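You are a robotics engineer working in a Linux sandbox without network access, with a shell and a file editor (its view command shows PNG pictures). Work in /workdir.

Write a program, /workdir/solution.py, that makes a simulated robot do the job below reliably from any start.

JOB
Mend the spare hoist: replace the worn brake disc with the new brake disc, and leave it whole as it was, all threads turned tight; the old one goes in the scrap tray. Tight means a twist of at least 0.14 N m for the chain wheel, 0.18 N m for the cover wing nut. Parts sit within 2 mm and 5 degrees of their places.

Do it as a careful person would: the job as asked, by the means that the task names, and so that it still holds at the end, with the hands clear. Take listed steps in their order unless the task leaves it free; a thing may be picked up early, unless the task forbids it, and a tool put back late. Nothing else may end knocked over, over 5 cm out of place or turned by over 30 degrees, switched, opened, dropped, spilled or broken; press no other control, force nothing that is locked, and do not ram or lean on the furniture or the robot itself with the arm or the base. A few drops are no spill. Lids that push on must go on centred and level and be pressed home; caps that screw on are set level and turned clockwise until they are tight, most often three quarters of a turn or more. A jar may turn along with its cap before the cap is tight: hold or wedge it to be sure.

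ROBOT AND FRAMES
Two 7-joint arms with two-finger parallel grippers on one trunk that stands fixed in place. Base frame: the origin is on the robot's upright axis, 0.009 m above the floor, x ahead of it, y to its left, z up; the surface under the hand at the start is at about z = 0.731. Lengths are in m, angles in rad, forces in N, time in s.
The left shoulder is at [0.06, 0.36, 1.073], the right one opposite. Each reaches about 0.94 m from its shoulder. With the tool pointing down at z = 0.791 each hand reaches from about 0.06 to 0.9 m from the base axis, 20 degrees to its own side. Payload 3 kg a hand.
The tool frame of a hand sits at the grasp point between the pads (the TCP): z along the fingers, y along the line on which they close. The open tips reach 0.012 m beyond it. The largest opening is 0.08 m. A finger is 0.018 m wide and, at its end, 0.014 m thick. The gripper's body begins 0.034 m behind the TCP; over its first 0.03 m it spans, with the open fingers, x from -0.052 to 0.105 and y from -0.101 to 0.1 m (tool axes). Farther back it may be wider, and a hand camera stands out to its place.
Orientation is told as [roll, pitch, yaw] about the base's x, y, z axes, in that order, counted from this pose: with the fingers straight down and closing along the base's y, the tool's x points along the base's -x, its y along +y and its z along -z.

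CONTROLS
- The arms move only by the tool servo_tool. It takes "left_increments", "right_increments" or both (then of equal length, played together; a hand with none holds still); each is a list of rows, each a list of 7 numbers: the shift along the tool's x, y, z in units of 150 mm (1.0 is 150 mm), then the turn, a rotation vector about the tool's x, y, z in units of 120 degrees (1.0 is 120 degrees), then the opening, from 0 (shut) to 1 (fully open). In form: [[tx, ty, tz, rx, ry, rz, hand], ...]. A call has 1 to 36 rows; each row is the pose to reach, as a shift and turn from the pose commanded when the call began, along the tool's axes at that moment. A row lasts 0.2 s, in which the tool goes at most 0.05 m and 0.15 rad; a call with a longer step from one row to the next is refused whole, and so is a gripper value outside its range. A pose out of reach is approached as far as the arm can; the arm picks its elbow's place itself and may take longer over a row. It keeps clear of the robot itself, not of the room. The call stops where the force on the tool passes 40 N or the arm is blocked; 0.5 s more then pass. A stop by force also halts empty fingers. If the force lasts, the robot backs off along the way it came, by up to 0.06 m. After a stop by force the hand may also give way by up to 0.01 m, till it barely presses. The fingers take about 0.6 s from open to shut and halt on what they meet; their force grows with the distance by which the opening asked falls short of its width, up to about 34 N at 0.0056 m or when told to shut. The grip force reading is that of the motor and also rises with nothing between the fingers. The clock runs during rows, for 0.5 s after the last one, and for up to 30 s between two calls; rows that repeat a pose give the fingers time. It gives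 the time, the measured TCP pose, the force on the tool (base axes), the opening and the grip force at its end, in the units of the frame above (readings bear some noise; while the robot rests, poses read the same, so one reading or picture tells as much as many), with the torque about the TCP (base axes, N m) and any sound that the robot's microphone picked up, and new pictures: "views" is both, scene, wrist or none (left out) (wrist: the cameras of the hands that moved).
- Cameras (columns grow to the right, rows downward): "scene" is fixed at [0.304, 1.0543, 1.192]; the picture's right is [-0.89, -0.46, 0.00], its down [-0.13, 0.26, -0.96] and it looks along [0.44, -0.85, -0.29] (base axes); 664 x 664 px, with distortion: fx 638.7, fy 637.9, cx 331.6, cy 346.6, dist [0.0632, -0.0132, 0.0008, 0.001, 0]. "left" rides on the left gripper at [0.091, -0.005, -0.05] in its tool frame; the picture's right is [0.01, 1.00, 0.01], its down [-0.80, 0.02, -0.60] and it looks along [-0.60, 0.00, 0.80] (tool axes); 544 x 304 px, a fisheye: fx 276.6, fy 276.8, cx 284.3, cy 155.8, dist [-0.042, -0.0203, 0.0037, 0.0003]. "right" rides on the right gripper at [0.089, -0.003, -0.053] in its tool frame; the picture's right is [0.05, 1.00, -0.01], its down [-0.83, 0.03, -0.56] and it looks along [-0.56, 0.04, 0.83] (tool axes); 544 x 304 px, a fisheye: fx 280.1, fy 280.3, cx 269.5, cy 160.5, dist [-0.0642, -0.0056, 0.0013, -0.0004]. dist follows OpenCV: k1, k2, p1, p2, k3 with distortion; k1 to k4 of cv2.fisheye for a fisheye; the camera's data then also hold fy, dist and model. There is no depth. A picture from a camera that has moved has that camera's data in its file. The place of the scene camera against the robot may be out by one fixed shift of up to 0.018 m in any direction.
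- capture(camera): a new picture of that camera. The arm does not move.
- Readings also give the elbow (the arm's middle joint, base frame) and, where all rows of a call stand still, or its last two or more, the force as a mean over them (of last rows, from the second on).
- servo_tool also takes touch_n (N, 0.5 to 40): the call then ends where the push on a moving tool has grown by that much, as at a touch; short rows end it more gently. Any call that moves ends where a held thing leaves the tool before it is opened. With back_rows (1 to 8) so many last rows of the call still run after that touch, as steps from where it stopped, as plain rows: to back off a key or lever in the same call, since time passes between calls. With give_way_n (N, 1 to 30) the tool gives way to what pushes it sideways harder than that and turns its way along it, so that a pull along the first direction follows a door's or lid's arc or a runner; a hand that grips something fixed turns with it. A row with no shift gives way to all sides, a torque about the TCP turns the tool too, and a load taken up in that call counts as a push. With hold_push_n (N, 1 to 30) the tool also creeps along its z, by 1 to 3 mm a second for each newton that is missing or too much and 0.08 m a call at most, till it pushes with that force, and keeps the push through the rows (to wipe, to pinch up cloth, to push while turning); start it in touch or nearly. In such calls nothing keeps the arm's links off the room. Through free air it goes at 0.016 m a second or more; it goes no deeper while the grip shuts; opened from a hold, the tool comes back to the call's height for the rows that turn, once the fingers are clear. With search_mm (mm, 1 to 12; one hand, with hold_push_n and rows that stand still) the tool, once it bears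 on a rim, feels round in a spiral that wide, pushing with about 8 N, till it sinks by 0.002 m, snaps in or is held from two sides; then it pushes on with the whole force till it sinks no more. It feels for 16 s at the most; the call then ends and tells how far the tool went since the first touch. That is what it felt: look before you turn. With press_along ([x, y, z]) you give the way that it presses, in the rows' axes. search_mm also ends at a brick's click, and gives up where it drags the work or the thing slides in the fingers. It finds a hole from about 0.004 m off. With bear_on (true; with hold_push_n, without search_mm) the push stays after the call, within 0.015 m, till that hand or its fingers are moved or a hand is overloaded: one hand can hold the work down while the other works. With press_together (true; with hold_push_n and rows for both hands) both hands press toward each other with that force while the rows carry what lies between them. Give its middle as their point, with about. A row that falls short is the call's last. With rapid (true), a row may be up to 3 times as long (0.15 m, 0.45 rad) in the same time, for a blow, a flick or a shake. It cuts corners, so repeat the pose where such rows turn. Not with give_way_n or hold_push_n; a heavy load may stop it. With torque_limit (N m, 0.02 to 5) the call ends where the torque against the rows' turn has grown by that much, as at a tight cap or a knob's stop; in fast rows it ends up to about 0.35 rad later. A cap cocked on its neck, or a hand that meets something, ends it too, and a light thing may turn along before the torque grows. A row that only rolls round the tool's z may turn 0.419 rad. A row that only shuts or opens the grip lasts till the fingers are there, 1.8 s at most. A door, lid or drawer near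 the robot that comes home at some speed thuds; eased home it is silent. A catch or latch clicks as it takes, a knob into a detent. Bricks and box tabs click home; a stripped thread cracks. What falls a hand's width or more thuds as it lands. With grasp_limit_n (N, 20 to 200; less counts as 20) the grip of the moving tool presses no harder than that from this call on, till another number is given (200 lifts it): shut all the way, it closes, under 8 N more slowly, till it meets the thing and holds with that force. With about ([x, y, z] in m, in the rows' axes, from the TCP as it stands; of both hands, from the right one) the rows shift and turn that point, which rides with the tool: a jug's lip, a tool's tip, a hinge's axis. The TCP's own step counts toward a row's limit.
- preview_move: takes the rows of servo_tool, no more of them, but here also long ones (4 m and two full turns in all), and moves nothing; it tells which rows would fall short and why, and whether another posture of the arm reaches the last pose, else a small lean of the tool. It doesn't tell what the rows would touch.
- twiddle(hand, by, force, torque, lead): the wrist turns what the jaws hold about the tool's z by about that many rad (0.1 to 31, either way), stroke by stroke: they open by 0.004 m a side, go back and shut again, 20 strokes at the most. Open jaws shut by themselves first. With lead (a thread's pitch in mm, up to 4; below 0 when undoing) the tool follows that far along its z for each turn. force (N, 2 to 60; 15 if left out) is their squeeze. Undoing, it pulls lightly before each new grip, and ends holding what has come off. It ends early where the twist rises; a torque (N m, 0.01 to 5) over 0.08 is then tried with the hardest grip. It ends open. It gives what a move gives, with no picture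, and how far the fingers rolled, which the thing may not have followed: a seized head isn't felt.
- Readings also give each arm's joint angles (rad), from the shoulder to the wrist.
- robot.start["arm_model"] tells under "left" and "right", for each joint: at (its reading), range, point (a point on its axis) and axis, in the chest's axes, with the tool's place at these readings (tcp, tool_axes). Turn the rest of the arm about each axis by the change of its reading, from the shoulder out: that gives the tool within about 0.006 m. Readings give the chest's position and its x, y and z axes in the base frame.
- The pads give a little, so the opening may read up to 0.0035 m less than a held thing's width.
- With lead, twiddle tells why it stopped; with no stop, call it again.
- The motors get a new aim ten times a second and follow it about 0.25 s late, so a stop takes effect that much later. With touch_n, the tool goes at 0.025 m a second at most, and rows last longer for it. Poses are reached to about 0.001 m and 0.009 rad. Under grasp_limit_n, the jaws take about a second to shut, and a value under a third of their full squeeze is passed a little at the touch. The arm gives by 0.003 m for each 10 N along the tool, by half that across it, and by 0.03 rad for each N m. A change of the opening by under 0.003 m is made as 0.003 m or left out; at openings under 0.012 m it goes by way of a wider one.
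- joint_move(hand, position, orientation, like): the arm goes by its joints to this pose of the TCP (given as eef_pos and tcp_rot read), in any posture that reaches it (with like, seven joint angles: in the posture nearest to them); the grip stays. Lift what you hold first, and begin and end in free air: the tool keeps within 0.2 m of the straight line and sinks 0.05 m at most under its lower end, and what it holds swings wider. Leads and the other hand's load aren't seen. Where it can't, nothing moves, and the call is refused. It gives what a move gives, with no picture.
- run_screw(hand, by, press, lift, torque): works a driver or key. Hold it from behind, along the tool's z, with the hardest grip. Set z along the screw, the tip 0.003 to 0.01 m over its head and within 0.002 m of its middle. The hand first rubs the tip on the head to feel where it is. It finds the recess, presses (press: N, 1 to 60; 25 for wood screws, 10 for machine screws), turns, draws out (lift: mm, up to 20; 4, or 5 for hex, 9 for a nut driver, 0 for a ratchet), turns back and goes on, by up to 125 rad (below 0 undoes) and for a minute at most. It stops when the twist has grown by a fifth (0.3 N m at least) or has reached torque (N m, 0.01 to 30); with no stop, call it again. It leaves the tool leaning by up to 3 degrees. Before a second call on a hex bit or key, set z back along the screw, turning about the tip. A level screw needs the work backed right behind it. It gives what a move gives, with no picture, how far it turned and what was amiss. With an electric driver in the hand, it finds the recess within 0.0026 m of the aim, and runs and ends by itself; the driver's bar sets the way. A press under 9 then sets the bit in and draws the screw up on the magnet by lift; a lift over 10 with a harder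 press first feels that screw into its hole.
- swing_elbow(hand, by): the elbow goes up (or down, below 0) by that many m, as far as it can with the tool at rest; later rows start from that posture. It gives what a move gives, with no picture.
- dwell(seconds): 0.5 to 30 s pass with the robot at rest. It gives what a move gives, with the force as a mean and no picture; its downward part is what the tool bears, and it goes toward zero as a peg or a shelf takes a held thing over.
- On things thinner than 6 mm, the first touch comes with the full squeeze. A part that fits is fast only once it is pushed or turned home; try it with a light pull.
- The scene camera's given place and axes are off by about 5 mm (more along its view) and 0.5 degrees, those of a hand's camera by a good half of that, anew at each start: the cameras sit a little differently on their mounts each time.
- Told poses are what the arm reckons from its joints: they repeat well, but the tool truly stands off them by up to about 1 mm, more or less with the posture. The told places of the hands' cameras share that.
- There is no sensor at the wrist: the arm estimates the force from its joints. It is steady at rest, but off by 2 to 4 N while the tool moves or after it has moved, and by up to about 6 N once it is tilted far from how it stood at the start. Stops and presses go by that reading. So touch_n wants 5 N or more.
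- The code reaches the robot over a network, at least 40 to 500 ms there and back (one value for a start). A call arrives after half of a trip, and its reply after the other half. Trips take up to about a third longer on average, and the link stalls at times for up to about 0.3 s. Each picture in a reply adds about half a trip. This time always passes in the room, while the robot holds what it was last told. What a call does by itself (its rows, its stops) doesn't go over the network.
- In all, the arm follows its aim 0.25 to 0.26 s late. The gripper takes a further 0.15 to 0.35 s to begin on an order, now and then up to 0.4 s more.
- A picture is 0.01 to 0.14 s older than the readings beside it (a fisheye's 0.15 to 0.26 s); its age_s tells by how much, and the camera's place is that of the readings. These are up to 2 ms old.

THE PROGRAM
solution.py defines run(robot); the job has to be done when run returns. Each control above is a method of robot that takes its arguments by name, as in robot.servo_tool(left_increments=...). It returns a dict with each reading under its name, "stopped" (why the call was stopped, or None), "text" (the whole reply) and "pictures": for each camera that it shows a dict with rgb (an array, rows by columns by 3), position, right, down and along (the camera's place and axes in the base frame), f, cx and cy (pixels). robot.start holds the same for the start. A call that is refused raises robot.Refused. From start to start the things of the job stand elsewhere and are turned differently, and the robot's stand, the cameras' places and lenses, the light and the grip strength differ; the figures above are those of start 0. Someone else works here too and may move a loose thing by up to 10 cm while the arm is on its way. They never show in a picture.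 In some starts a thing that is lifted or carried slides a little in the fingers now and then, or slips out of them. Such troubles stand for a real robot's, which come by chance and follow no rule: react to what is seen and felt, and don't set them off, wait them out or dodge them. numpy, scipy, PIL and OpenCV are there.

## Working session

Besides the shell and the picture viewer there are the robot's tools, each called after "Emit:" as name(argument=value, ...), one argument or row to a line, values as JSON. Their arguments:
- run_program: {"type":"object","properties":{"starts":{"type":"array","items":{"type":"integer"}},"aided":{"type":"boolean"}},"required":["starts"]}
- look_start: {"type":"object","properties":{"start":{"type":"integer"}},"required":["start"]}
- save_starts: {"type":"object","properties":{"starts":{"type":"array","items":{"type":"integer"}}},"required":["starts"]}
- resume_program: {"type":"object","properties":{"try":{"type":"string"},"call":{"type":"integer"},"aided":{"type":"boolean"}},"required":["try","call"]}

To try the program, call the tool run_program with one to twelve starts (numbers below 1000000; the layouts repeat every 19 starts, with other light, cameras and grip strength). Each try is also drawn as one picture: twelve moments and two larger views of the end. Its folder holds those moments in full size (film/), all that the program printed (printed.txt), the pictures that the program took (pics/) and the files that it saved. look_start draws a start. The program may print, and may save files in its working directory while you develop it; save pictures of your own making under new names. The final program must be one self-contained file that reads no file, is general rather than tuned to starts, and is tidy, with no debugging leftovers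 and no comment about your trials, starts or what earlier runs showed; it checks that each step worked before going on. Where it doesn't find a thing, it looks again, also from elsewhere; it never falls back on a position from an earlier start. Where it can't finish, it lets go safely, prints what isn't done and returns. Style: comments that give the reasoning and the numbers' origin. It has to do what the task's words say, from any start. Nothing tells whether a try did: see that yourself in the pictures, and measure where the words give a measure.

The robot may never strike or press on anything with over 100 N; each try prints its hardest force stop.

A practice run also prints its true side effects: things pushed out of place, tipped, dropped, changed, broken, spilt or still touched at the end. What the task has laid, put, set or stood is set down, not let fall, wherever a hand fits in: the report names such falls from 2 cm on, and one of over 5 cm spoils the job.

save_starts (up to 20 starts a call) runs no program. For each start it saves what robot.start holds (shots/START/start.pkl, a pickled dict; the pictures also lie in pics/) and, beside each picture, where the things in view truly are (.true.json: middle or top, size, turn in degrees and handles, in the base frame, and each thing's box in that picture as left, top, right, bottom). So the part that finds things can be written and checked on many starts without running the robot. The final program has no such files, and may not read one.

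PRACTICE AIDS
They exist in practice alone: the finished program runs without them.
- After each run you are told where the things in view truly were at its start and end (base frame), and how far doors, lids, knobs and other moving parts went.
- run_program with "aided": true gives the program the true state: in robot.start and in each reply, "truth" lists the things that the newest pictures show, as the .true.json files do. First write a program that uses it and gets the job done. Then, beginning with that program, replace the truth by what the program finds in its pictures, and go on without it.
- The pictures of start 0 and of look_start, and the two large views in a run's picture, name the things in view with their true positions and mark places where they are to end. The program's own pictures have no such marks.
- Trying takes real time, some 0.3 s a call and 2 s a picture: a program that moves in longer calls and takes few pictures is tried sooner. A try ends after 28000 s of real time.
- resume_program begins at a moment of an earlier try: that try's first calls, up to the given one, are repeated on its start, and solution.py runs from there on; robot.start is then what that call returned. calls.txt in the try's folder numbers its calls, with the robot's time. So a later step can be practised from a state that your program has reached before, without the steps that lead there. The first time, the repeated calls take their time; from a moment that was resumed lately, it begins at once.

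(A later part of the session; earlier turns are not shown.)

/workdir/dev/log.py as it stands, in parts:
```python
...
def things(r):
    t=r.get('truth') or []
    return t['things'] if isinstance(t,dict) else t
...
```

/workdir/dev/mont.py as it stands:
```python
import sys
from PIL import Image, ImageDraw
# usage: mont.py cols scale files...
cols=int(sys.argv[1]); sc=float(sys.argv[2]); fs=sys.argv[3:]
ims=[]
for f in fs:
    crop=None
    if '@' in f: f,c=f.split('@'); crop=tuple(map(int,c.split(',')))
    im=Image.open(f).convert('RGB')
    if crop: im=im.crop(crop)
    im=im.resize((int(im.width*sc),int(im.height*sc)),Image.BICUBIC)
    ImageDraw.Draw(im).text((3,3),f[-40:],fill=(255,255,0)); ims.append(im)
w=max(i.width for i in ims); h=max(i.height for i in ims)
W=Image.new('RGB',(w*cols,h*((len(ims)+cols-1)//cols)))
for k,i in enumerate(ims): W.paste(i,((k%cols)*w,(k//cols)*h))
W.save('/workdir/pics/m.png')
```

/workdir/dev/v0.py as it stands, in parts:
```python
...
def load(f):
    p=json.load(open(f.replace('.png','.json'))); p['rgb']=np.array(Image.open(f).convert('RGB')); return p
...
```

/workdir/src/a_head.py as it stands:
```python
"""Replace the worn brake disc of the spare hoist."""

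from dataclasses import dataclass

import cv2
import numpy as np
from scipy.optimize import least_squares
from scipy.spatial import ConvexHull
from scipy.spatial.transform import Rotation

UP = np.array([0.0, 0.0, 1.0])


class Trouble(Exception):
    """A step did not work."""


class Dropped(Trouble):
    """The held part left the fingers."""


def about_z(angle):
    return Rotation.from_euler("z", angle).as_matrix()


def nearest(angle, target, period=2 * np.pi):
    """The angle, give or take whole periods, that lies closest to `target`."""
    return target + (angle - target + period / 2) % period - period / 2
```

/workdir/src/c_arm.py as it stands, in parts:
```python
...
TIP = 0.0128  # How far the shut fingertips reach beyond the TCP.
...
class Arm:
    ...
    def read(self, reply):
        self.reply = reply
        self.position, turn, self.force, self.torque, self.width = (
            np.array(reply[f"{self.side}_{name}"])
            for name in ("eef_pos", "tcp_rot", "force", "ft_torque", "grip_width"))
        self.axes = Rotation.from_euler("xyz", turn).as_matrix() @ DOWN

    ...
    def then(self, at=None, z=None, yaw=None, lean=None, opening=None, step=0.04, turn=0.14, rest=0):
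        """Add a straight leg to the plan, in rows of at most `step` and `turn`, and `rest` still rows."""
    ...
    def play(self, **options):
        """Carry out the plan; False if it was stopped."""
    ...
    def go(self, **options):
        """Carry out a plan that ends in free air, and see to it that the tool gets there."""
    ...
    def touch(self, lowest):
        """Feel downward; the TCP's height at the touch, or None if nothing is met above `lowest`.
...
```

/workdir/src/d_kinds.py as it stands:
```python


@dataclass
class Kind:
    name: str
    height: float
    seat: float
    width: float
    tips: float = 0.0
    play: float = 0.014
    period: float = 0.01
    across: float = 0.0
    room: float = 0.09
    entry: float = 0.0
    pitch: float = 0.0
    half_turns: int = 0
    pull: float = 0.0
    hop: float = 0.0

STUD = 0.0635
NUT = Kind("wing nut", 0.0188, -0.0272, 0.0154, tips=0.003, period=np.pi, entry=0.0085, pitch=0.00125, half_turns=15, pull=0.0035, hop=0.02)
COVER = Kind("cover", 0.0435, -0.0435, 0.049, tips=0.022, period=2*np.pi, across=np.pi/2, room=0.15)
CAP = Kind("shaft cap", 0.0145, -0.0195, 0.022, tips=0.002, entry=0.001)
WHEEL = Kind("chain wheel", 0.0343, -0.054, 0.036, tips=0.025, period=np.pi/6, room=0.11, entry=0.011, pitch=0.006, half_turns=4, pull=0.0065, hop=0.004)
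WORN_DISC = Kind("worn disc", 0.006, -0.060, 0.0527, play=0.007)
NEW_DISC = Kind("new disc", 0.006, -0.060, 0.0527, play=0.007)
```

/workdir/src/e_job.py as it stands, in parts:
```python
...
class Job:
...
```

```bash
cd /workdir && for r in 019_start6 020_start{1,2,4,5,9,12,14}; do echo == $r; grep -m1 -B3 -A6 "pull_off/go" runs/$r/log.txt | sed 's/, /,/g' | cut -c1-220; done
```

```text
== 019_start6
315 R pull_off/reach_round/travel/go p=[0.7075,-0.0644,0.9196] r=[0.002,0.002,-0.086] F=[0.8,0.7,1.5] Tz=0.14 w=0.0648/0   
317 R pull_off/reach_round/go p=[0.7074,-0.0653,0.8899] r=[0.0,0.002,-0.086] F=[0.6,-0.6,0.8] Tz=0.20 w=0.0648/0   
319 R pull_off/shut p=[0.7074,-0.0654,0.89] r=[0.002,0.002,-0.086] F=[0.2,-1.2,1.0] Tz=0.10 w=0.0509/30   [('cover',0.706,-0.066,0.854,-95.0,0)]
324 R pull_off/go p=[0.7069,-0.0653,0.9594] r=[0.002,0.0,-0.086] F=[0.8,1.1,-3.8] Tz=0.18 w=0.0509/30   [('cover',0.706,-0.066,0.924,-95.0,0)]
324 R pull_off/shut p=[0.7068,-0.0653,0.9593] r=[0.002,0.002,-0.086] F=[0.8,1.1,-3.8] Tz=0.18 w=0.0509/30   
329 R set_down/travel/go p=[0.4771,-0.315,0.7867] r=[0.0,-0.003,-0.087] F=[0.8,-0.2,0.0] Tz=0.14 w=0.0509/30   [('cover',0.476,-0.315,0.75,-95.0,0)]
332 R set_down/touch p=[0.4767,-0.3149,0.7686] r=[0.0,-0.002,-0.087] F=[0.6,-0.5,-1.1] Tz=0.11 w=0.0509/30 TOUCH  [('cover',0.476,-0.315,0.733,-95.0,0)]
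333 R set_down/touch p=[0.4769,-0.3149,0.7684] r=[0.0,-0.002,-0.087] F=[1.6,-0.2,-0.7] Tz=-0.10 w=0.0509/30 TOUCH  [('cover',0.476,-0.315,0.732,-95.0,0)]
335 R set_down/go p=[0.4771,-0.3152,0.8074] r=[0.0,-0.002,-0.087] F=[0.5,-2.0,-0.4] Tz=0.07 w=0.0649/0   
339 R pull_off/reach_round/travel/go p=[0.7071,-0.0644,0.9235] r=[-0.002,0.0,1.203] F=[0.8,-1.0,1.3] Tz=0.05 w=0.0369/0   
== 020_start1
337 L pull_off/reach_round/travel/go p=[0.7331,0.0423,0.9176] r=[0.004,-0.004,-0.051] F=[-1.2,-0.1,-0.1] Tz=0.19 w=0.0615/0   
339 L pull_off/reach_round/go p=[0.7329,0.0418,0.8879] r=[0.004,-0.002,-0.051] F=[-2.3,0.2,0.4] Tz=0.25 w=0.0615/0   
341 L pull_off/shut p=[0.7331,0.0418,0.8882] r=[0.002,0.002,-0.05] F=[-2.6,-0.7,0.2] Tz=-0.04 w=0.0473/42   
346 L pull_off/go p=[0.7333,0.0421,0.9572] r=[-0.002,0.004,-0.051] F=[-0.9,-0.1,-2.8] Tz=0.00 w=0.0473/42   [('cover',0.733,0.042,0.923,-93.0,0)]
346 L pull_off/shut p=[0.7333,0.0421,0.9571] r=[-0.002,0.004,-0.051] F=[-0.6,-0.4,-2.7] Tz=0.00 w=0.0473/42   
350 L set_down/travel/go p=[0.4528,-0.1881,0.7939] r=[0.0,0.002,-0.058] F=[-1.6,0.6,-0.3] Tz=0.10 w=0.0473/42   [('cover',0.453,-0.188,0.76,-94.0,0)]
354 L set_down/touch p=[0.4532,-0.1877,0.7747] r=[0.0,0.002,-0.049] F=[-1.6,-2.1,0.9] Tz=0.15 w=0.0473/42 TOUCH  [('cover',0.453,-0.188,0.741,-93.0,0)]
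355 L set_down/touch p=[0.4532,-0.1878,0.7746] r=[0.0,0.002,-0.049] F=[-1.2,-1.4,0.2] Tz=0.09 w=0.0473/42 TOUCH  
357 L set_down/go p=[0.4531,-0.1875,0.8138] r=[0.0,0.002,-0.049] F=[-1.7,-0.2,-1.0] Tz=0.01 w=0.0614/0   [('cover',0.453,-0.181,0.78,-93.0,1)]
361 L pull_off/reach_round/travel/go p=[0.7326,0.0419,0.9228] r=[0.004,-0.002,-1.204] F=[-2.3,-0.6,0.0] Tz=0.05 w=0.0473/42   [('cover',0.733,0.042,0.889,-159.0,1)]
== 020_start2
316 L pull_off/reach_round/travel/go p=[0.7047,0.0594,0.9106] r=[0.0,-0.004,0.021] F=[0.7,-1.2,-0.4] Tz=0.01 w=0.0619/0   
319 L pull_off/reach_round/go p=[0.7049,0.0594,0.8811] r=[0.0,-0.004,0.021] F=[2.0,-2.1,-0.4] Tz=0.22 w=0.0619/0   
321 L pull_off/shut p=[0.7049,0.0592,0.8813] r=[0.003,0.002,0.014] F=[1.5,-0.8,-0.8] Tz=-0.07 w=0.0476/30   [('cover',0.704,0.059,0.848,-90.0,0)]
326 L pull_off/go p=[0.7047,0.0591,0.9504] r=[0.003,0.002,0.014] F=[0.4,-1.3,-3.3] Tz=-0.19 w=0.0476/30   [('cover',0.703,0.059,0.916,-90.0,0)]
327 L pull_off/shut p=[0.7047,0.0591,0.9502] r=[0.003,0.002,0.014] F=[0.4,-1.2,-3.2] Tz=-0.18 w=0.0476/30   
331 L set_down/travel/go p=[0.4742,0.3086,0.7864] r=[0.002,0.002,0.018] F=[1.5,-1.8,-4.4] Tz=-0.03 w=0.0476/30   [('cover',0.473,0.308,0.752,-89.0,0)]
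334 L set_down/touch p=[0.4736,0.3084,0.7672] r=[0.002,0.002,0.019] F=[1.6,-1.4,-2.7] Tz=-0.07 w=0.0476/30 TOUCH  [('cover',0.473,0.308,0.734,-89.0,0)]
335 L set_down/touch p=[0.4736,0.3084,0.7669] r=[0.002,0.002,0.018] F=[0.8,-1.9,-2.3] Tz=-0.06 w=0.0476/30 TOUCH  [('cover',0.473,0.308,0.733,-89.0,0)]
337 L set_down/go p=[0.4737,0.3088,0.8065] r=[0.002,0.002,0.019] F=[0.5,-0.8,-2.7] Tz=-0.05 w=0.0616/0   
341 L pull_off/reach_round/travel/go p=[0.7036,0.059,0.9158] r=[0.0,-0.004,-1.206] F=[2.9,-2.2,-2.0] Tz=-0.02 w=0.0356/0   
== 020_start4
400 L pull_off/reach_round/travel/go p=[0.761,0.0421,0.9182] r=[0.0,0.0,0.117] F=[-1.0,0.8,0.5] Tz=-0.20 w=0.0617/0   
403 L pull_off/reach_round/go p=[0.7607,0.0425,0.8881] r=[0.0,0.0,0.117] F=[0.6,0.4,-0.8] Tz=-0.18 w=0.0617/0   
405 L pull_off/shut p=[0.7606,0.0425,0.8882] r=[-0.002,0.0,0.124] F=[-0.4,-0.2,1.4] Tz=-0.15 w=0.0477/31   [('cover',0.761,0.043,0.854,-83.0,0)]
410 L pull_off/go p=[0.7611,0.0423,0.9559] r=[-0.002,0.0,0.126] F=[-1.3,0.6,-4.1] Tz=-0.18 w=0.0477/31   [('cover',0.761,0.043,0.922,-83.0,0)]
411 L pull_off/shut p=[0.7611,0.0423,0.9559] r=[-0.002,0.0,0.126] F=[-1.3,0.5,-4.0] Tz=-0.16 w=0.0479/31   
416 L set_down/travel/go p=[0.4606,-0.1879,0.7927] r=[-0.002,-0.002,0.119] F=[-1.9,2.0,-2.0] Tz=-0.12 w=0.0479/31   [('cover',0.461,-0.187,0.759,-84.0,0)]
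419 L set_down/touch p=[0.4612,-0.1876,0.7735] r=[0.0,0.0,0.119] F=[-0.7,0.9,-2.7] Tz=-0.12 w=0.0477/32 TOUCH  [('cover',0.462,-0.187,0.74,-84.0,0)]
421 L set_down/touch p=[0.4614,-0.188,0.7735] r=[0.0,-0.002,0.119] F=[-2.1,-0.2,-0.4] Tz=-0.10 w=0.0477/31 TOUCH  [('cover',0.462,-0.188,0.739,-84.0,0)]
423 L set_down/go p=[0.461,-0.1874,0.8127] r=[0.0,-0.002,0.119] F=[-1.1,0.5,-1.9] Tz=-0.23 w=0.0617/0   [('cover',0.461,-0.18,0.778,-84.0,0)]
428 L pull_off/reach_round/travel/go p=[0.7607,0.0427,0.9219] r=[0.0,0.004,-1.194] F=[-2.4,0.4,-0.4] Tz=-0.18 w=0.0479/31   [('cover',0.761,0.043,0.887,-159.0,1)]
== 020_start5
366 R pull_off/reach_round/travel/go p=[0.7467,-0.0749,0.9187] r=[0.002,0.0,-0.103] F=[-1.6,-2.0,0.9] Tz=-0.15 w=0.0616/0   
368 R pull_off/reach_round/go p=[0.7471,-0.0751,0.8891] r=[0.002,0.0,-0.103] F=[-1.3,0.4,0.3] Tz=-0.27 w=0.0616/0   
370 R pull_off/shut p=[0.7472,-0.0751,0.889] r=[0.0,0.0,-0.111] F=[-2.0,-1.4,0.1] Tz=-0.29 w=0.0476/35   
374 R pull_off/go p=[0.7471,-0.0748,0.9581] r=[-0.001,0.0,-0.111] F=[-0.1,-1.2,-1.3] Tz=-0.14 w=0.0476/35   [('cover',0.747,-0.075,0.924,-97.0,0)]
375 R pull_off/shut p=[0.7471,-0.0748,0.9584] r=[-0.002,0.0,-0.103] F=[-0.2,-0.5,-1.4] Tz=-0.12 w=0.0476/35   [('cover',0.747,-0.075,0.925,-96.0,0)]
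379 R set_down/travel/go p=[0.4368,-0.1258,0.7945] r=[-0.002,0.0,-0.103] F=[0.2,-1.6,-0.6] Tz=-0.18 w=0.0476/35   [('cover',0.436,-0.126,0.761,-96.0,0)]
382 R set_down/touch p=[0.4378,-0.1252,0.7753] r=[-0.002,0.0,-0.103] F=[-0.1,-1.4,-0.1] Tz=-0.18 w=0.0476/35 TOUCH  [('cover',0.437,-0.125,0.742,-96.0,0)]
383 R set_down/touch p=[0.4376,-0.1252,0.7753] r=[-0.002,0.0,-0.103] F=[-1.2,-1.5,-0.3] Tz=-0.17 w=0.0476/35 TOUCH  
385 R set_down/go p=[0.437,-0.1255,0.814] r=[0.0,0.0,-0.103] F=[0.3,-0.9,-1.8] Tz=-0.25 w=0.0616/0   [('cover',0.436,-0.132,0.781,-96.0,0)]
389 R pull_off/reach_round/travel/go p=[0.7472,-0.0752,0.9231] r=[-0.002,0.002,1.201] F=[-0.3,-2.0,0.7] Tz=-0.05 w=0.0476/35   [('cover',0.747,-0.076,0.89,-21.0,0)]
== 020_start9
313 L pull_off/reach_round/travel/go p=[0.6924,0.134,0.9099] r=[-0.003,0.002,0.018] F=[0.3,-1.4,0.2] Tz=-0.07 w=0.0619/0   
315 L pull_off/reach_round/go p=[0.6916,0.1339,0.8797] r=[-0.003,0.002,0.018] F=[1.6,1.3,1.1] Tz=-0.12 w=0.0619/0   
317 L pull_off/shut p=[0.6924,0.1334,0.8795] r=[0.0,-0.003,0.018] F=[0.3,0.5,-0.5] Tz=-0.15 w=0.0478/34   
322 L pull_off/go p=[0.6922,0.1334,0.948] r=[0.0,-0.003,0.016] F=[3.8,0.7,-2.5] Tz=-0.08 w=0.0478/34   [('cover',0.691,0.134,0.914,-89.0,0)]
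322 L pull_off/shut p=[0.6922,0.1334,0.9479] r=[0.0,-0.003,0.018] F=[3.8,0.6,-2.5] Tz=-0.09 w=0.0478/34   
328 L set_down/travel/go p=[0.3827,0.3443,0.7858] r=[0.005,0.0,0.016] F=[1.4,0.9,-1.6] Tz=-0.06 w=0.0478/34   [('cover',0.382,0.344,0.751,-89.0,0)]
331 L set_down/touch p=[0.3819,0.344,0.7657] r=[0.005,0.0,0.016] F=[0.6,2.0,-0.9] Tz=-0.05 w=0.0478/34 TOUCH  [('cover',0.381,0.344,0.732,-89.0,0)]
332 L set_down/touch p=[0.382,0.3439,0.7654] r=[0.003,0.0,0.016] F=[3.1,-0.5,-3.0] Tz=-0.06 w=0.0478/34 TOUCH  
334 L set_down/go p=[0.3817,0.3438,0.8053] r=[0.003,0.0,0.016] F=[1.1,-0.2,0.0] Tz=-0.09 w=0.0619/0   [('cover',0.381,0.344,0.731,-89.0,0)]
338 L pull_off/reach_round/travel/go p=[0.6926,0.1345,0.9136] r=[0.002,0.002,-1.202] F=[2.1,-0.5,-0.2] Tz=-0.15 w=0.0358/0   
== 020_start12
354 L pull_off/reach_round/travel/go p=[0.7644,0.0635,0.9239] r=[0.0,0.0,-0.1] F=[0.8,1.1,1.0] Tz=0.09 w=0.0615/0   
356 L pull_off/reach_round/go p=[0.7645,0.0635,0.8934] r=[0.0,0.0,-0.108] F=[0.0,2.5,0.4] Tz=0.03 w=0.0615/0   
358 L pull_off/shut p=[0.7646,0.0636,0.8935] r=[0.0,0.0,-0.103] F=[0.1,2.3,0.4] Tz=0.03 w=0.0473/44   
362 L pull_off/go p=[0.7645,0.0632,0.9625] r=[0.0,0.0,-0.103] F=[1.6,2.0,-3.5] Tz=-0.01 w=0.0473/44   [('cover',0.764,0.063,0.928,-96.0,0)]
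363 L pull_off/shut p=[0.7644,0.0632,0.9624] r=[0.0,0.0,-0.103] F=[1.6,2.0,-3.6] Tz=-0.02 w=0.0473/44   
367 L set_down/travel/go p=[0.4538,0.3127,0.7999] r=[0.0,0.0,-0.103] F=[-0.5,2.3,-1.9] Tz=0.11 w=0.0473/44   [('cover',0.454,0.312,0.766,-96.0,0)]
370 L set_down/touch p=[0.4545,0.3129,0.7795] r=[0.0,0.0,-0.103] F=[-1.3,0.9,-2.1] Tz=0.05 w=0.0473/44 TOUCH  [('cover',0.454,0.312,0.746,-96.0,0)]
372 L set_down/touch p=[0.4543,0.3129,0.7795] r=[0.0,0.0,-0.103] F=[0.0,1.6,-3.4] Tz=0.03 w=0.0473/44 TOUCH  [('cover',0.454,0.313,0.746,-96.0,0)]
374 L set_down/go p=[0.4539,0.3134,0.8187] r=[0.0,0.0,-0.103] F=[0.7,1.3,-1.8] Tz=0.11 w=0.0613/0   [('cover',0.455,0.32,0.785,-96.0,0)]
378 L pull_off/reach_round/travel/go p=[0.7639,0.0621,0.9277] r=[0.002,-0.003,-1.194] F=[0.4,1.3,0.9] Tz=0.07 w=0.0475/44   [('cover',0.763,0.061,0.893,-158.0,0)]
== 020_start14
386 L pull_off/reach_round/travel/go p=[0.7281,0.0882,0.9336] r=[0.002,0.002,-0.119] F=[0.1,0.0,-1.2] Tz=-0.01 w=0.0646/0   
389 L pull_off/reach_round/go p=[0.7276,0.0885,0.9035] r=[-0.003,0.0,-0.124] F=[2.9,1.2,-1.1] Tz=0.09 w=0.0646/0   
391 L pull_off/shut p=[0.7276,0.0886,0.9035] r=[-0.003,0.0,-0.124] F=[2.2,1.3,-1.0] Tz=0.05 w=0.0506/38   [('cover',0.728,0.089,0.868,-96.0,0)]
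396 L pull_off/go p=[0.7281,0.0888,0.9727] r=[-0.003,0.0,-0.124] F=[0.6,-1.1,-4.9] Tz=0.07 w=0.0509/38   [('cover',0.728,0.089,0.938,-97.0,0)]
397 L pull_off/shut p=[0.728,0.0888,0.9726] r=[-0.003,0.0,-0.124] F=[0.6,-1.1,-4.9] Tz=0.05 w=0.0509/38   
402 L set_down/travel/go p=[0.4173,0.038,0.802] r=[-0.003,0.0,-0.124] F=[0.3,1.4,-2.7] Tz=0.05 w=0.0509/38   [('cover',0.417,0.038,0.767,-97.0,0)]
405 L set_down/touch p=[0.4177,0.0378,0.7821] r=[-0.003,0.0,-0.124] F=[0.7,-0.1,-2.5] Tz=0.07 w=0.0509/38 TOUCH  [('cover',0.418,0.038,0.747,-97.0,0)]
407 L set_down/touch p=[0.4178,0.0378,0.782] r=[-0.003,0.0,-0.126] F=[1.0,0.7,-3.2] Tz=0.06 w=0.0509/38 TOUCH  
409 L set_down/go p=[0.4173,0.0378,0.8215] r=[-0.003,0.0,-0.124] F=[0.5,-0.1,-2.4] Tz=0.14 w=0.0646/0   [('cover',0.418,0.038,0.747,-96.0,0)]
413 L pull_off/reach_round/travel/go p=[0.7286,0.0884,0.9371] r=[-0.003,-0.004,-1.201] F=[1.7,-0.2,0.3] Tz=0.06 w=0.0368/0   
```

```bash
cd /workdir && sed -n 143,152p runs/020_start1/calls.txt && cat > dev/e2.py <<'E'
def run(robot):
    J=Job(robot); a=J.left
    def cov():
        for k in range(2):
            c=[o for o in things(a.reply if k==0 else robot.capture(camera='left')) if o['name']=='hoist cover']
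            if c: return np.r_[c[0]['centre'][:2],c[0]['foot_top_z'][0]],np.radians(c[0]['yaw'])
    J.travel_height=0.96; J.busy={a}
    foot=np.array([0.7331,0.0421,0.8545]); yaw=-0.051
    def take(foot,yaw,tips,lim):
        at=foot+(tips+TIP)*UP
        a.then(at+0.03*UP,yaw=yaw,opening=0.0615).then(at,step=0.01).go()
        a.then(opening=0).play(grasp_limit_n=lim); w=float(a.width)
        a.then(z=at[2]+0.07,step=0.01).go()
        return w
    def put(tips):
        a.then([0.5,0.15]).then(z=0.741+tips+TIP+0.008).go(); a.touch(0.741+tips+TIP-0.01)
        p0,_=cov()
        a.then(opening=0.0615,rest=2).play()
        p1,y=cov()
        stuck=np.linalg.norm(p1-p0)>0.003
        return stuck,p1,y
    for tips,lim,dy in [(0.034,20,0),(0.034,200,0),(0.028,20,0),(0.028,200,0),(0.0213,20,0),(0.0213,20,0),(0.0213,200,0.13),(0.0213,200,0.26),(0.0213,200,0),(0.0213,200,0),(0.0213,200,0)]:
        w=take(foot,yaw+dy,tips,lim)
        stuck,foot,y=put(tips); yaw=y+np.pi/2
        print(tips,lim,dy,w,'STUCK' if stuck else 'ok')
        if stuck:
            robot.capture(camera='left')
            for name in ('wait','roll','tilt','down'):
                if name=='wait': a.then(rest=10).play()
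                if name=='roll': a.then(yaw=a.aim[3]+0.3,turn=0.3).then(yaw=a.aim[3],turn=0.3,rest=1).play()
                if name=='tilt': a.then(lean=0.08).then(lean=-0.08).then(lean=0,rest=1).play()
                if name=='down': a.then(z=a.aim[2]-0.003,rest=2).then(z=a.aim[2],rest=1).play()
                p0,_=cov(); a.then(opening=0.078,rest=2).play(); p1,y=cov()
                st=np.linalg.norm(p1-p0)>0.003
                print('  ',name,st)
                if not st: break
                a.then(opening=0.0615,rest=2).play()
            foot,y=cov(); yaw=y+np.pi/2
            if st: return
        a.then(z=a.aim[2]+0.03).go()
E
cat src/a_head.py src/c_arm.py src/d_kinds.py src/e_job.py dev/log.py dev/e2.py > solution.py
```

```text
143 325.5 s servo_tool
144 331.7 s servo_tool
145 336.1 s servo_tool
146 337.2 s servo_tool
147 339.4 s servo_tool
148 340.9 s servo_tool
149 345.5 s servo_tool
150 346.3 s servo_tool
151 350.5 s servo_tool
152 353.5 s servo_tool
```

Emit:
resume_program(
  try="020_start1",
  call=145,
  aided=true,
)

```text
start 1: the program ran to its end; ended at 490 s after 88 calls; force stops 0; side effects: none; picture: runs/021_start1/film.png
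truly, at the start (base frame, m): bronze backing ring middle [0.733, 0.042, 0.828], turned -93.0 degrees; ratchet middle [0.733, 0.042, 0.835], turned -93.0 degrees; new brake disc middle [0.585, 0.236, 0.762], turned -125.0 degrees; hoist cover middle [0.733, 0.042, 0.876], turned -93.0 degrees; chain wheel middle [0.733, 0.042, 0.861], turned -93.0 degrees; cover wing nut middle [0.736, 0.103, 0.881], turned 163.0 degrees; cover wing nut middle [0.729, -0.02, 0.879], turned -93.0 degrees; hoist scrap top [0.671, -0.317, 0.745], turned -48.0 degrees; scrap tray middle [0.671, -0.317, 0.755], turned -48.0 degrees; disc rest middle [0.585, 0.236, 0.75], turned -123.0 degrees
truly, at the end (base frame, m): bronze backing ring middle [0.733, 0.042, 0.828], turned -93.0 degrees; ratchet middle [0.733, 0.042, 0.835], turned -93.0 degrees; new brake disc middle [0.585, 0.236, 0.762], turned -125.0 degrees; hoist cover middle [0.501, 0.15, 0.762], turned -93.0 degrees; chain wheel middle [0.733, 0.042, 0.861], turned -93.0 degrees; shaft cap middle [0.733, 0.042, 0.885], turned -93.0 degrees; cover wing nut middle [0.473, -0.038, 0.75], turned 19.0 degrees; cover wing nut middle [0.454, 0.051, 0.75], turned -20.0 degrees; hoist scrap top [0.671, -0.317, 0.745], turned -48.0 degrees; disc rest middle [0.585, 0.236, 0.75], turned -123.0 degrees
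0.034 20 0 0.0473 ok
0.034 200 0 0.0469 ok
0.028 20 0 0.0473 ok
0.028 200 0 0.0471 ok
0.0213 20 0 0.0473 ok
0.0213 20 0 0.0474 ok
0.0213 200 0.13 0.0469 ok
0.0213 200 0.26 0.0473 ok
0.0213 200 0 0.0473 ok
0.0213 200 0 0.0474 ok
0.0213 200 0 0.0473 ok
```

```bash
cd /workdir && python3 - <<'E'
s=open('dev/e2.py').read()
s=s.replace("""    for tips,lim,dy in [(0.034,20,0),(0.034,200,0),(0.028,20,0),(0.028,200,0),(0.0213,20,0),(0.0213,20,0),(0.0213,200,0.13),(0.0213,200,0.26),(0.0213,200,0),(0.0213,200,0),(0.0213,200,0)]:
        w=take(foot,yaw+dy,tips,lim)""","""    a.aim[5]=0
    for tips,lim,dy in [(0.0213,0,0)]:
        w=0""")
open('dev/e3.py','w').write(s)
E
cat src/a_head.py src/c_arm.py src/d_kinds.py src/e_job.py dev/log.py dev/e3.py > solution.py
```

```text
(no output)
```

Emit:
resume_program(
  try="020_start1",
  call=149,
  aided=true,
)

```text
start 1: the program ran to its end; ended at 374 s after 17 calls; force stops 0; side effects: hoist cover is still touched; picture: runs/022_start1/film.png
truly, at the start (base frame, m): bronze backing ring middle [0.733, 0.042, 0.828], turned -93.0 degrees; ratchet middle [0.733, 0.042, 0.835], turned -93.0 degrees; new brake disc middle [0.585, 0.236, 0.762], turned -125.0 degrees; hoist cover middle [0.733, 0.042, 0.876], turned -93.0 degrees; chain wheel middle [0.733, 0.042, 0.861], turned -93.0 degrees; cover wing nut middle [0.736, 0.103, 0.881], turned 163.0 degrees; cover wing nut middle [0.729, -0.02, 0.879], turned -93.0 degrees; hoist scrap top [0.671, -0.317, 0.745], turned -48.0 degrees; scrap tray middle [0.671, -0.317, 0.755], turned -48.0 degrees; disc rest middle [0.585, 0.236, 0.75], turned -123.0 degrees
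truly, at the end (base frame, m): bronze backing ring middle [0.733, 0.042, 0.828], turned -93.0 degrees; ratchet middle [0.733, 0.042, 0.835], turned -93.0 degrees; new brake disc middle [0.585, 0.236, 0.762], turned -125.0 degrees; hoist cover middle [0.501, 0.158, 0.762], turned -93.0 degrees; chain wheel middle [0.733, 0.042, 0.861], turned -93.0 degrees; shaft cap middle [0.733, 0.042, 0.885], turned -93.0 degrees; cover wing nut middle [0.473, -0.038, 0.75], turned 19.0 degrees; cover wing nut middle [0.454, 0.051, 0.75], turned -20.0 degrees; hoist scrap top [0.671, -0.317, 0.745], turned -48.0 degrees; disc rest middle [0.585, 0.236, 0.75], turned -123.0 degrees
0.0213 0 0 0 STUCK
   wait True
   roll True
   tilt True
   down True
```

```bash
cd /workdir && ls runs/022_start1/pics | tail -8; cat runs/022_start1/log.txt | sed 's/, /,/g' | cut -c1-200; f=$(ls runs/022_start1/pics/*left.png | tail -1); python3 dev/mont.py 1 4 $f@150,60,420,280
```

```text
189_left.json
189_left.png
349 L put/go p=[0.4998,0.1512,0.7827] r=[0.003,0.002,-0.051] F=[-0.8,-0.7,-1.2] Tz=-0.02 w=0.0473/42   [('ring',0.733,0.042,0.825,-93.0,0),('ratchet',0.733,0.042,0.831,-93.0,0),('new',0.585,0.236,0.75
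351 L put/touch p=[0.5001,0.1504,0.7745] r=[0.005,0.002,-0.051] F=[-1.0,0.1,-0.8] Tz=0.05 w=0.0473/42 TOUCH  [('cover',0.5,0.15,0.741,-93.0,0)]
352 L put/touch p=[0.5004,0.15,0.7743] r=[0.005,0.0,-0.051] F=[-0.7,0.0,0.9] Tz=0.06 w=0.0473/42 TOUCH  
354 L put p=[0.4998,0.1508,0.7743] r=[0.009,0.0,-0.05] F=[0.0,-0.5,1.2] Tz=0.08 w=0.0614/0   [('cover',0.5,0.158,0.741,-93.0,0)]
357 L  p=[0.4998,0.1508,0.7743] r=[0.007,0.0,-0.05] F=[0.1,-0.5,1.1] Tz=0.07 w=0.0614/0   
358 L  p=[0.4997,0.1509,0.7745] r=[0.005,0.0,-0.051] F=[-0.8,-0.6,0.3] Tz=0.10 w=0.0784/0   [('cover',0.5,0.166,0.741,-93.0,0)]
360 L  p=[0.4998,0.1509,0.7743] r=[0.007,0.0,-0.051] F=[-0.4,-0.4,0.2] Tz=0.09 w=0.0614/0   
361 L  p=[0.4999,0.1506,0.7744] r=[0.005,0.0,-0.047] F=[-2.3,-0.2,-0.1] Tz=0.22 w=0.0614/0   
363 L  p=[0.4999,0.1507,0.7743] r=[0.007,0.0,-0.056] F=[-1.8,0.2,-1.5] Tz=-0.01 w=0.0784/0   [('cover',0.501,0.166,0.741,-94.0,0)]
364 L  p=[0.4999,0.1508,0.7745] r=[0.003,0.0,-0.054] F=[-1.8,-0.2,-0.8] Tz=-0.08 w=0.0614/0   
366 L  p=[0.5003,0.1508,0.7745] r=[0.004,0.0,-0.053] F=[-1.4,-1.6,1.0] Tz=0.31 w=0.0612/0   [('cover',0.501,0.158,0.741,-93.0,0)]
368 L  p=[0.5002,0.1507,0.7743] r=[0.007,0.0,-0.052] F=[-1.9,-0.8,-0.2] Tz=0.33 w=0.0782/0   [('cover',0.501,0.166,0.741,-93.0,0)]
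369 L  p=[0.5002,0.1508,0.7746] r=[0.003,-0.004,-0.052] F=[-0.8,-0.3,1.0] Tz=0.12 w=0.0612/1   
371 L  p=[0.5003,0.1507,0.7745] r=[0.005,-0.005,-0.052] F=[-1.7,-0.9,0.9] Tz=0.18 w=0.0612/0   
372 L  p=[0.5003,0.1507,0.7747] r=[0.002,0.0,-0.052] F=[-1.7,-1.3,1.0] Tz=0.01 w=0.078/0   
374 L  p=[0.5003,0.1509,0.7745] r=[0.004,0.0,-0.052] F=[-1.3,-0.2,0.0] Tz=0.07 w=0.0612/0   
```

View /workdir/pics/m.png

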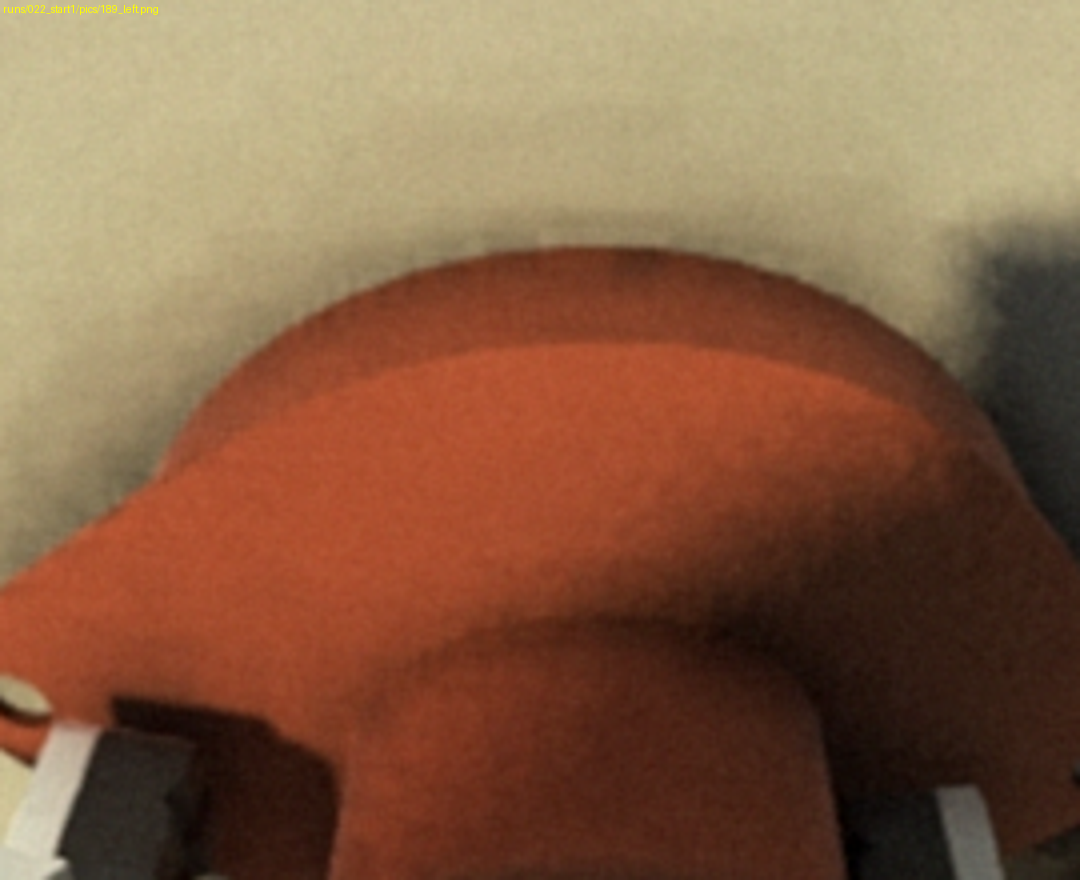

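```bash
cd /workdir && cat > dev/e4.py <<'E'
def run(robot):
    J=Job(robot); a=J.left
    foot=np.array([0.7331,0.0421,0.8545]); yaw=-0.051
    for tips,lim,dyaw in [(0.032,20,0),(0.029,20,0),(0.032,200,0),(0.0213,20,0),(0.0213,200,0.13),(0.0213,200,0)]:
      for off in (0,0.001,-0.002,0.003):
        at=foot+(tips+TIP)*UP+[0,off,0]
        a.then(opening=0.0615).then(at,yaw=yaw+dyaw,step=0.01).go()
        a.then(opening=0).play(grasp_limit_n=lim); w=float(a.width); f0=a.force.copy()
        a.then(rest=10).play()
        a.then(at-[0,off,0],rest=1).play()
        a.then(opening=0.053,rest=2).play(); f=a.force.copy()
        print(tips,lim,dyaw,off,w,f0,f,'STUCK' if abs(f[1])>7 else '')
        if abs(f[1])>7:
            for o in (0.057,0.061,0.065):
                a.then(opening=o,rest=2).play(); print('   ',a.width,a.force,a.reply['stopped'])
                if abs(a.force[1])<6: break
            else: return
E
cat src/a_head.py src/c_arm.py src/d_kinds.py src/e_job.py dev/log.py dev/e4.py > solution.py
```

```text
(no output)
```

Emit:
resume_program(
  try="020_start1",
  call=145,
  aided=true,
)

```text
start 1: the program crashed; ended at 539 s after 114 calls; force stops 0; side effects: hoist cover is still touched; picture: runs/023_start1/film.png
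truly, at the start (base frame, m): bronze backing ring middle [0.733, 0.042, 0.828], turned -93.0 degrees; ratchet middle [0.733, 0.042, 0.835], turned -93.0 degrees; new brake disc middle [0.585, 0.236, 0.762], turned -125.0 degrees; hoist cover middle [0.733, 0.042, 0.876], turned -93.0 degrees; chain wheel middle [0.733, 0.042, 0.861], turned -93.0 degrees; cover wing nut middle [0.736, 0.103, 0.881], turned 163.0 degrees; cover wing nut middle [0.729, -0.02, 0.879], turned -93.0 degrees; hoist scrap top [0.671, -0.317, 0.745], turned -48.0 degrees; scrap tray middle [0.671, -0.317, 0.755], turned -48.0 degrees; disc rest middle [0.585, 0.236, 0.75], turned -123.0 degrees
truly, at the end (base frame, m): bronze backing ring middle [0.733, 0.042, 0.828], turned -93.0 degrees; ratchet middle [0.733, 0.042, 0.835], turned -93.0 degrees; new brake disc middle [0.585, 0.236, 0.762], turned -125.0 degrees; hoist cover middle [0.733, 0.043, 0.877], turned -93.0 degrees; chain wheel middle [0.733, 0.042, 0.861], turned -93.0 degrees; cover wing nut middle [0.473, -0.038, 0.75], turned 19.0 degrees; cover wing nut middle [0.454, 0.051, 0.75], turned -20.0 degrees; hoist scrap top [0.671, -0.317, 0.745], turned -48.0 degrees; disc rest middle [0.585, 0.236, 0.75], turned -123.0 degrees; hoist leaflet middle [0.969, 0.222, 0.878], turned -86.0 degrees; scrap tray middle [0.671, -0.317, 0.755], turned -48.0 degrees
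0.032 20 0 0 0.0473 [-2.4 -0.2  0. ] [-2.  -0.4 -0.1] 
0.032 20 0 0.001 0.0473 [-2.9 -0.7  0.2] [-2.3 -0.4 -0.2] 
0.032 20 0 -0.002 0.0473 [-2.   0.7 -0.2] [-2.2 -0.4 -0.9] 
0.032 20 0 0.003 0.0473 [-0.5 -5.7  0.2] [-1.4 -0.4 -0.3] 
0.029 20 0 0 0.0473 [-1.7  0.3  0.1] [-1.6  0.3  0.1] 
0.029 20 0 0.001 0.0473 [-2.2  0.5 -0.6] [-1.9  0.5 -0.6] 
0.029 20 0 -0.002 0.0473 [-0.5  1.5 -0.2] [-1.8 -0.6  0.3] 
0.029 20 0 0.003 0.0474 [-1.7 -5.7 -0.5] [-1.6 -2.5 -0.6] 
0.032 200 0 0 0.0471 [-1.5 -2.9 -1.5] [-1.2 -2.9 -1.1] 
0.032 200 0 0.001 0.0471 [-3.  -4.9  0.2] [-1.4 -2.7  0.2] 
0.032 200 0 -0.002 0.0471 [-0.5  0.   1.2] [-0.6 -3.1  0.8] 
0.032 200 0 0.003 0.0471 [-1.7 -6.4  1.1] [-0.9 -2.5  0.7] 
0.0213 20 0 0 0.0473 [-0.7 -3.2  1.6] [-0.9 -3.   1.6] 
0.0213 20 0 0.001 0.0473 [-1.2 -3.5  1.3] [-1.2 -3.   1.2] 
0.0213 20 0 -0.002 0.0474 [-1.1 -1.7  1. ] [-1.4 -2.2  0.6] 
0.0213 20 0 0.003 0.0473 [-2.2 -5.7  1.2] [-0.7 -1.4  0.8] 
0.0213 200 0.13 0 0.0467 [-1.6 -0.2  2.8] [-1.2 -0.8  1.2] 
0.0213 200 0.13 0.001 0.0467 [-2.  -2.8  1.9] [-0.6 -0.2  1.8] 
0.0213 200 0.13 -0.002 0.0467 [-0.9  0.1  1.3] [ 0.3 -0.3  1.1] 
0.0213 200 0.13 0.003 0.0469 [ 1.8 -6.6  1.1] [ 0.4 -1.1  1. ] 
0.0213 200 0 0 0.0473 [ 0.7 -0.6  0.9] [ 1.2 -0.2  0.3] 
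0.0213 200 0 0.001 0.0473 [-1.9 -2.8  1.5] [-2.4 -7.   0.8] 
Traceback (most recent call last):
  File "solution.py", line 536, in run
    a.then(opening=0.0615).then(at,yaw=yaw+dyaw,step=0.01).go()
    ~~~~~~~~~~~~~~~~~~~~~~~~~~~~~~~~~~~~~~~~~~~~~~~~~~~~~~~~~^^
  File "solution.py", line 146, in go
    raise Trouble(f"the {self.side} hand cannot reach {goal[:3].round(3)}")
<run_path>.Trouble: the left hand cannot reach [0.733 0.04  0.889]
```

```bash
cd /workdir && python3 - <<'E'
import pickle,numpy as np,json,glob,os
s=pickle.load(open('shots/0/start.pkl','rb'))
m=s['arm_model']
for k in m: print(k, json.dumps(m[k])[:1500])
print()
for s in sorted(map(int,os.listdir('shots'))):
    T={}
    for f in glob.glob(f'shots/{s}/pics/*.true.json'):
        t=json.load(open(f)); t=t['things'] if isinstance(t,dict) else t
        for o in t: T[o['name']]=o
    st=pickle.load(open(f'shots/{s}/start.pkl','rb'))
    c=np.array(T['hoist cover']['centre'])
    print(s,c[:2],'new',(np.array(T['new brake disc']['centre'])-c)[:2].round(3),'tray',(np.array(T['scrap tray']['centre'])-c)[:2].round(3) if 'scrap tray' in T else None,'leaf',(np.array(T['hoist leaflet']['centre'])-c)[:2].round(3) if 'hoist leaflet' in T else None, st['left_eef_pos'],st['right_eef_pos'])
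E
```

```text
left {"at": [0.05463, -0.6175, -0.01937, 2.43421, -0.00995, 1.32366, 0.04695], "range": [[-2.86234, 2.86234], [-1.72788, 1.72788], [-2.86234, 2.86234], [0.10472, 3.03687], [-2.86234, 2.86234], [-0.57596, 3.12414], [-3.64774, 2.07694]], "point": [[0.06, 0.36, 0.0], [0.06, 0.36, 0.0], [-0.1227, 0.37, 0.2577], [-0.0554, 0.3679, 0.3054], [0.3368, 0.3525, 0.2919], [0.3368, 0.3525, 0.2919], [0.4248, 0.3487, 0.185]], "axis": [[0.0, 0.0, -1.0], [0.0545, 0.9985, 0.0], [0.5781, -0.0316, -0.8154], [0.0387, 0.9992, -0.0112], [-0.969, 0.0403, 0.2436], [0.0412, 0.9992, -0.0016], [-0.001, 0.0017, 1.0]], "slides": [false, false, false, false, false, false, false], "tcp": [0.4249, 0.3486, 0.085], "tool_axes": [[-1.0, -0.0058, -0.001], [-0.0058, 1.0, -0.0017], [0.001, -0.0017, -1.0]]}
right {"at": [0.26389, 0.16877, 0.09652, 1.84446, -0.0178, 1.1294, 0.36617], "range": [[-2.86234, 2.86234], [-1.72788, 1.72788], [-2.86234, 2.86234], [0.10472, 3.03687], [-2.86234, 2.86234], [-0.57596, 3.12414], [-3.64774, 2.07694]], "point": [[0.06, -0.36, 0.0], [0.06, -0.36, 0.0], [0.1112, -0.3462, 0.3115], [0.1873, -0.3174, 0.2977], [0.5448, -0.1816, 0.2082], [0.5448, -0.1816, 0.2082], [0.6269, -0.1501, 0.1011]], "axis": [[0.0, 0.0, 1.0], [-0.2609, 0.9654, 0.0], [0.1622, 0.0438, 0.9858], [-0.3513, 0.9361, 0.0162], [0.8439, 0.3241, -0.4274], [-0.3585, 0.9335, 0.0001], [-0.0004, 0.0, -1.0]], "slides": [false, false, false, false, false, false, false], "tcp": [0.6269, -0.1501, 0.0011], "tool_axes": [[-1.0, -0.0005, 0.0004], [-0.0005, 1.0, 0.0], [-0.0004, 0.0, -1.0]]}

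0 [0.732 0.133] new [-0.011  0.253] tray [-0.086 -0.233] leaf None [0.4248, 0.3487, 1.1582] [0.6271, -0.1498, 1.0741]
1 [0.733 0.042] new [-0.148  0.194] tray [-0.062 -0.359] leaf None [0.4749, 0.238, 1.115] [0.6053, -0.209, 1.0815]
2 [0.704 0.059] new [0.03  0.165] tray [-0.11  -0.285] leaf None [0.4868, 0.2984, 1.1501] [0.5959, -0.2091, 1.157]
3 [ 0.727 -0.095] new [-0.024  0.184] tray None leaf None [0.5407, 0.1585, 1.151] [0.4968, -0.3563, 1.1274]
4 [0.761 0.042] new [-0.143  0.208] tray [-0.063 -0.209] leaf None [0.5708, 0.3504, 1.097] [0.5124, -0.1884, 1.1358]
5 [ 0.747 -0.075] new [0.101 0.257] tray None leaf None [0.5598, 0.1948, 1.1653] [0.4569, -0.2929, 1.0908]
6 [ 0.707 -0.065] new [-0.103  0.237] tray [-0.027 -0.294] leaf None [0.6104, 0.1637, 1.1571] [0.533, -0.2783, 1.1436]
7 [0.655 0.084] new [-0.126  0.207] tray [ 0.019 -0.371] leaf None [0.4976, 0.2227, 1.1128] [0.5235, -0.2114, 1.0839]
8 [0.704 0.124] new [-0.161  0.175] tray [-0.116 -0.296] leaf None [0.5107, 0.3344, 1.1426] [0.6336, -0.1684, 1.109]
9 [0.692 0.134] new [-0.125  0.133] tray [-0.066 -0.302] leaf None [0.5111, 0.2948, 1.0742] [0.5134, -0.1402, 1.1545]
10 [0.656 0.036] new [-0.071  0.215] tray [ 0.046 -0.255] leaf None [0.5879, 0.3318, 1.1219] [0.5678, -0.1697, 1.1659]
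11 [ 0.653 -0.028] new [-0.044  0.256] tray [-0.091 -0.323] leaf None [0.484, 0.201, 1.1701] [0.5272, -0.2108, 1.1071]
12 [0.764 0.063] new [-0.139  0.183] tray [-0.122 -0.262] leaf None [0.6155, 0.2685, 1.1502] [0.5796, -0.2046, 1.0973]
13 [0.672 0.095] new [-0.09   0.161] tray [ 0.008 -0.259] leaf None [0.4922, 0.2501, 1.0816] [0.571, -0.2115, 1.0888]
14 [0.728 0.088] new [0.07  0.145] tray None leaf None [0.6124, 0.2651, 1.092] [0.6054, -0.2685, 1.179]
15 [ 0.693 -0.058] new [-0.118  0.254] tray None leaf None [0.6294, 0.2514, 1.1126] [0.4927, -0.3043, 1.0804]
16 [0.657 0.061] new [-0.156  0.189] tray None leaf [0.259 0.308] [0.5541, 0.3327, 1.0859] [0.4883, -0.1589, 1.1004]
17 [ 0.724 -0.003] new [0.001 0.231] tray None leaf None [0.5225, 0.2017, 1.1186] [0.4857, -0.1739, 1.0978]
18 [0.663 0.099] new [-0.033  0.24 ] tray [ 0.135 -0.257] leaf [0.147 0.374] [0.5942, 0.3636, 1.0845] [0.6595, -0.1618, 1.1766]
19 [0.732 0.133] new [-0.011  0.252] tray [-0.086 -0.233] leaf None [0.5229, 0.3981, 1.1306] [0.5364, -0.0683, 1.1508]
20 [0.733 0.042] new [-0.148  0.194] tray [-0.062 -0.359] leaf None [0.6275, 0.228, 1.1619] [0.5573, -0.2602, 1.1025]
25 [ 0.707 -0.065] new [-0.103  0.237] tray [-0.027 -0.293] leaf [0.25 0.24] [0.6594, 0.1761, 1.0855] [0.5423, -0.2893, 1.0766]
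38 [0.732 0.133] new [-0.011  0.252] tray [-0.086 -0.233] leaf None [0.5285, 0.3147, 1.0711] [0.661, -0.0714, 1.1376]
44 [ 0.707 -0.065] new [-0.103  0.237] tray None leaf None [0.6004, 0.2533, 1.1331] [0.4449, -0.298, 1.1254]
```

```bash
cd /workdir && ls runs/020_start14/film; python3 dev/mont.py 2 1 $(ls runs/020_start14/film/* | tail -4)
```

```text
00_0s.png
01_25s.png
02_54s.png
03_77s.png
04_105s.png
05_138s.png
06_194s.png
07_241s.png
08_303s.png
09_380s.png
10_471s.png
11_570s.png
```

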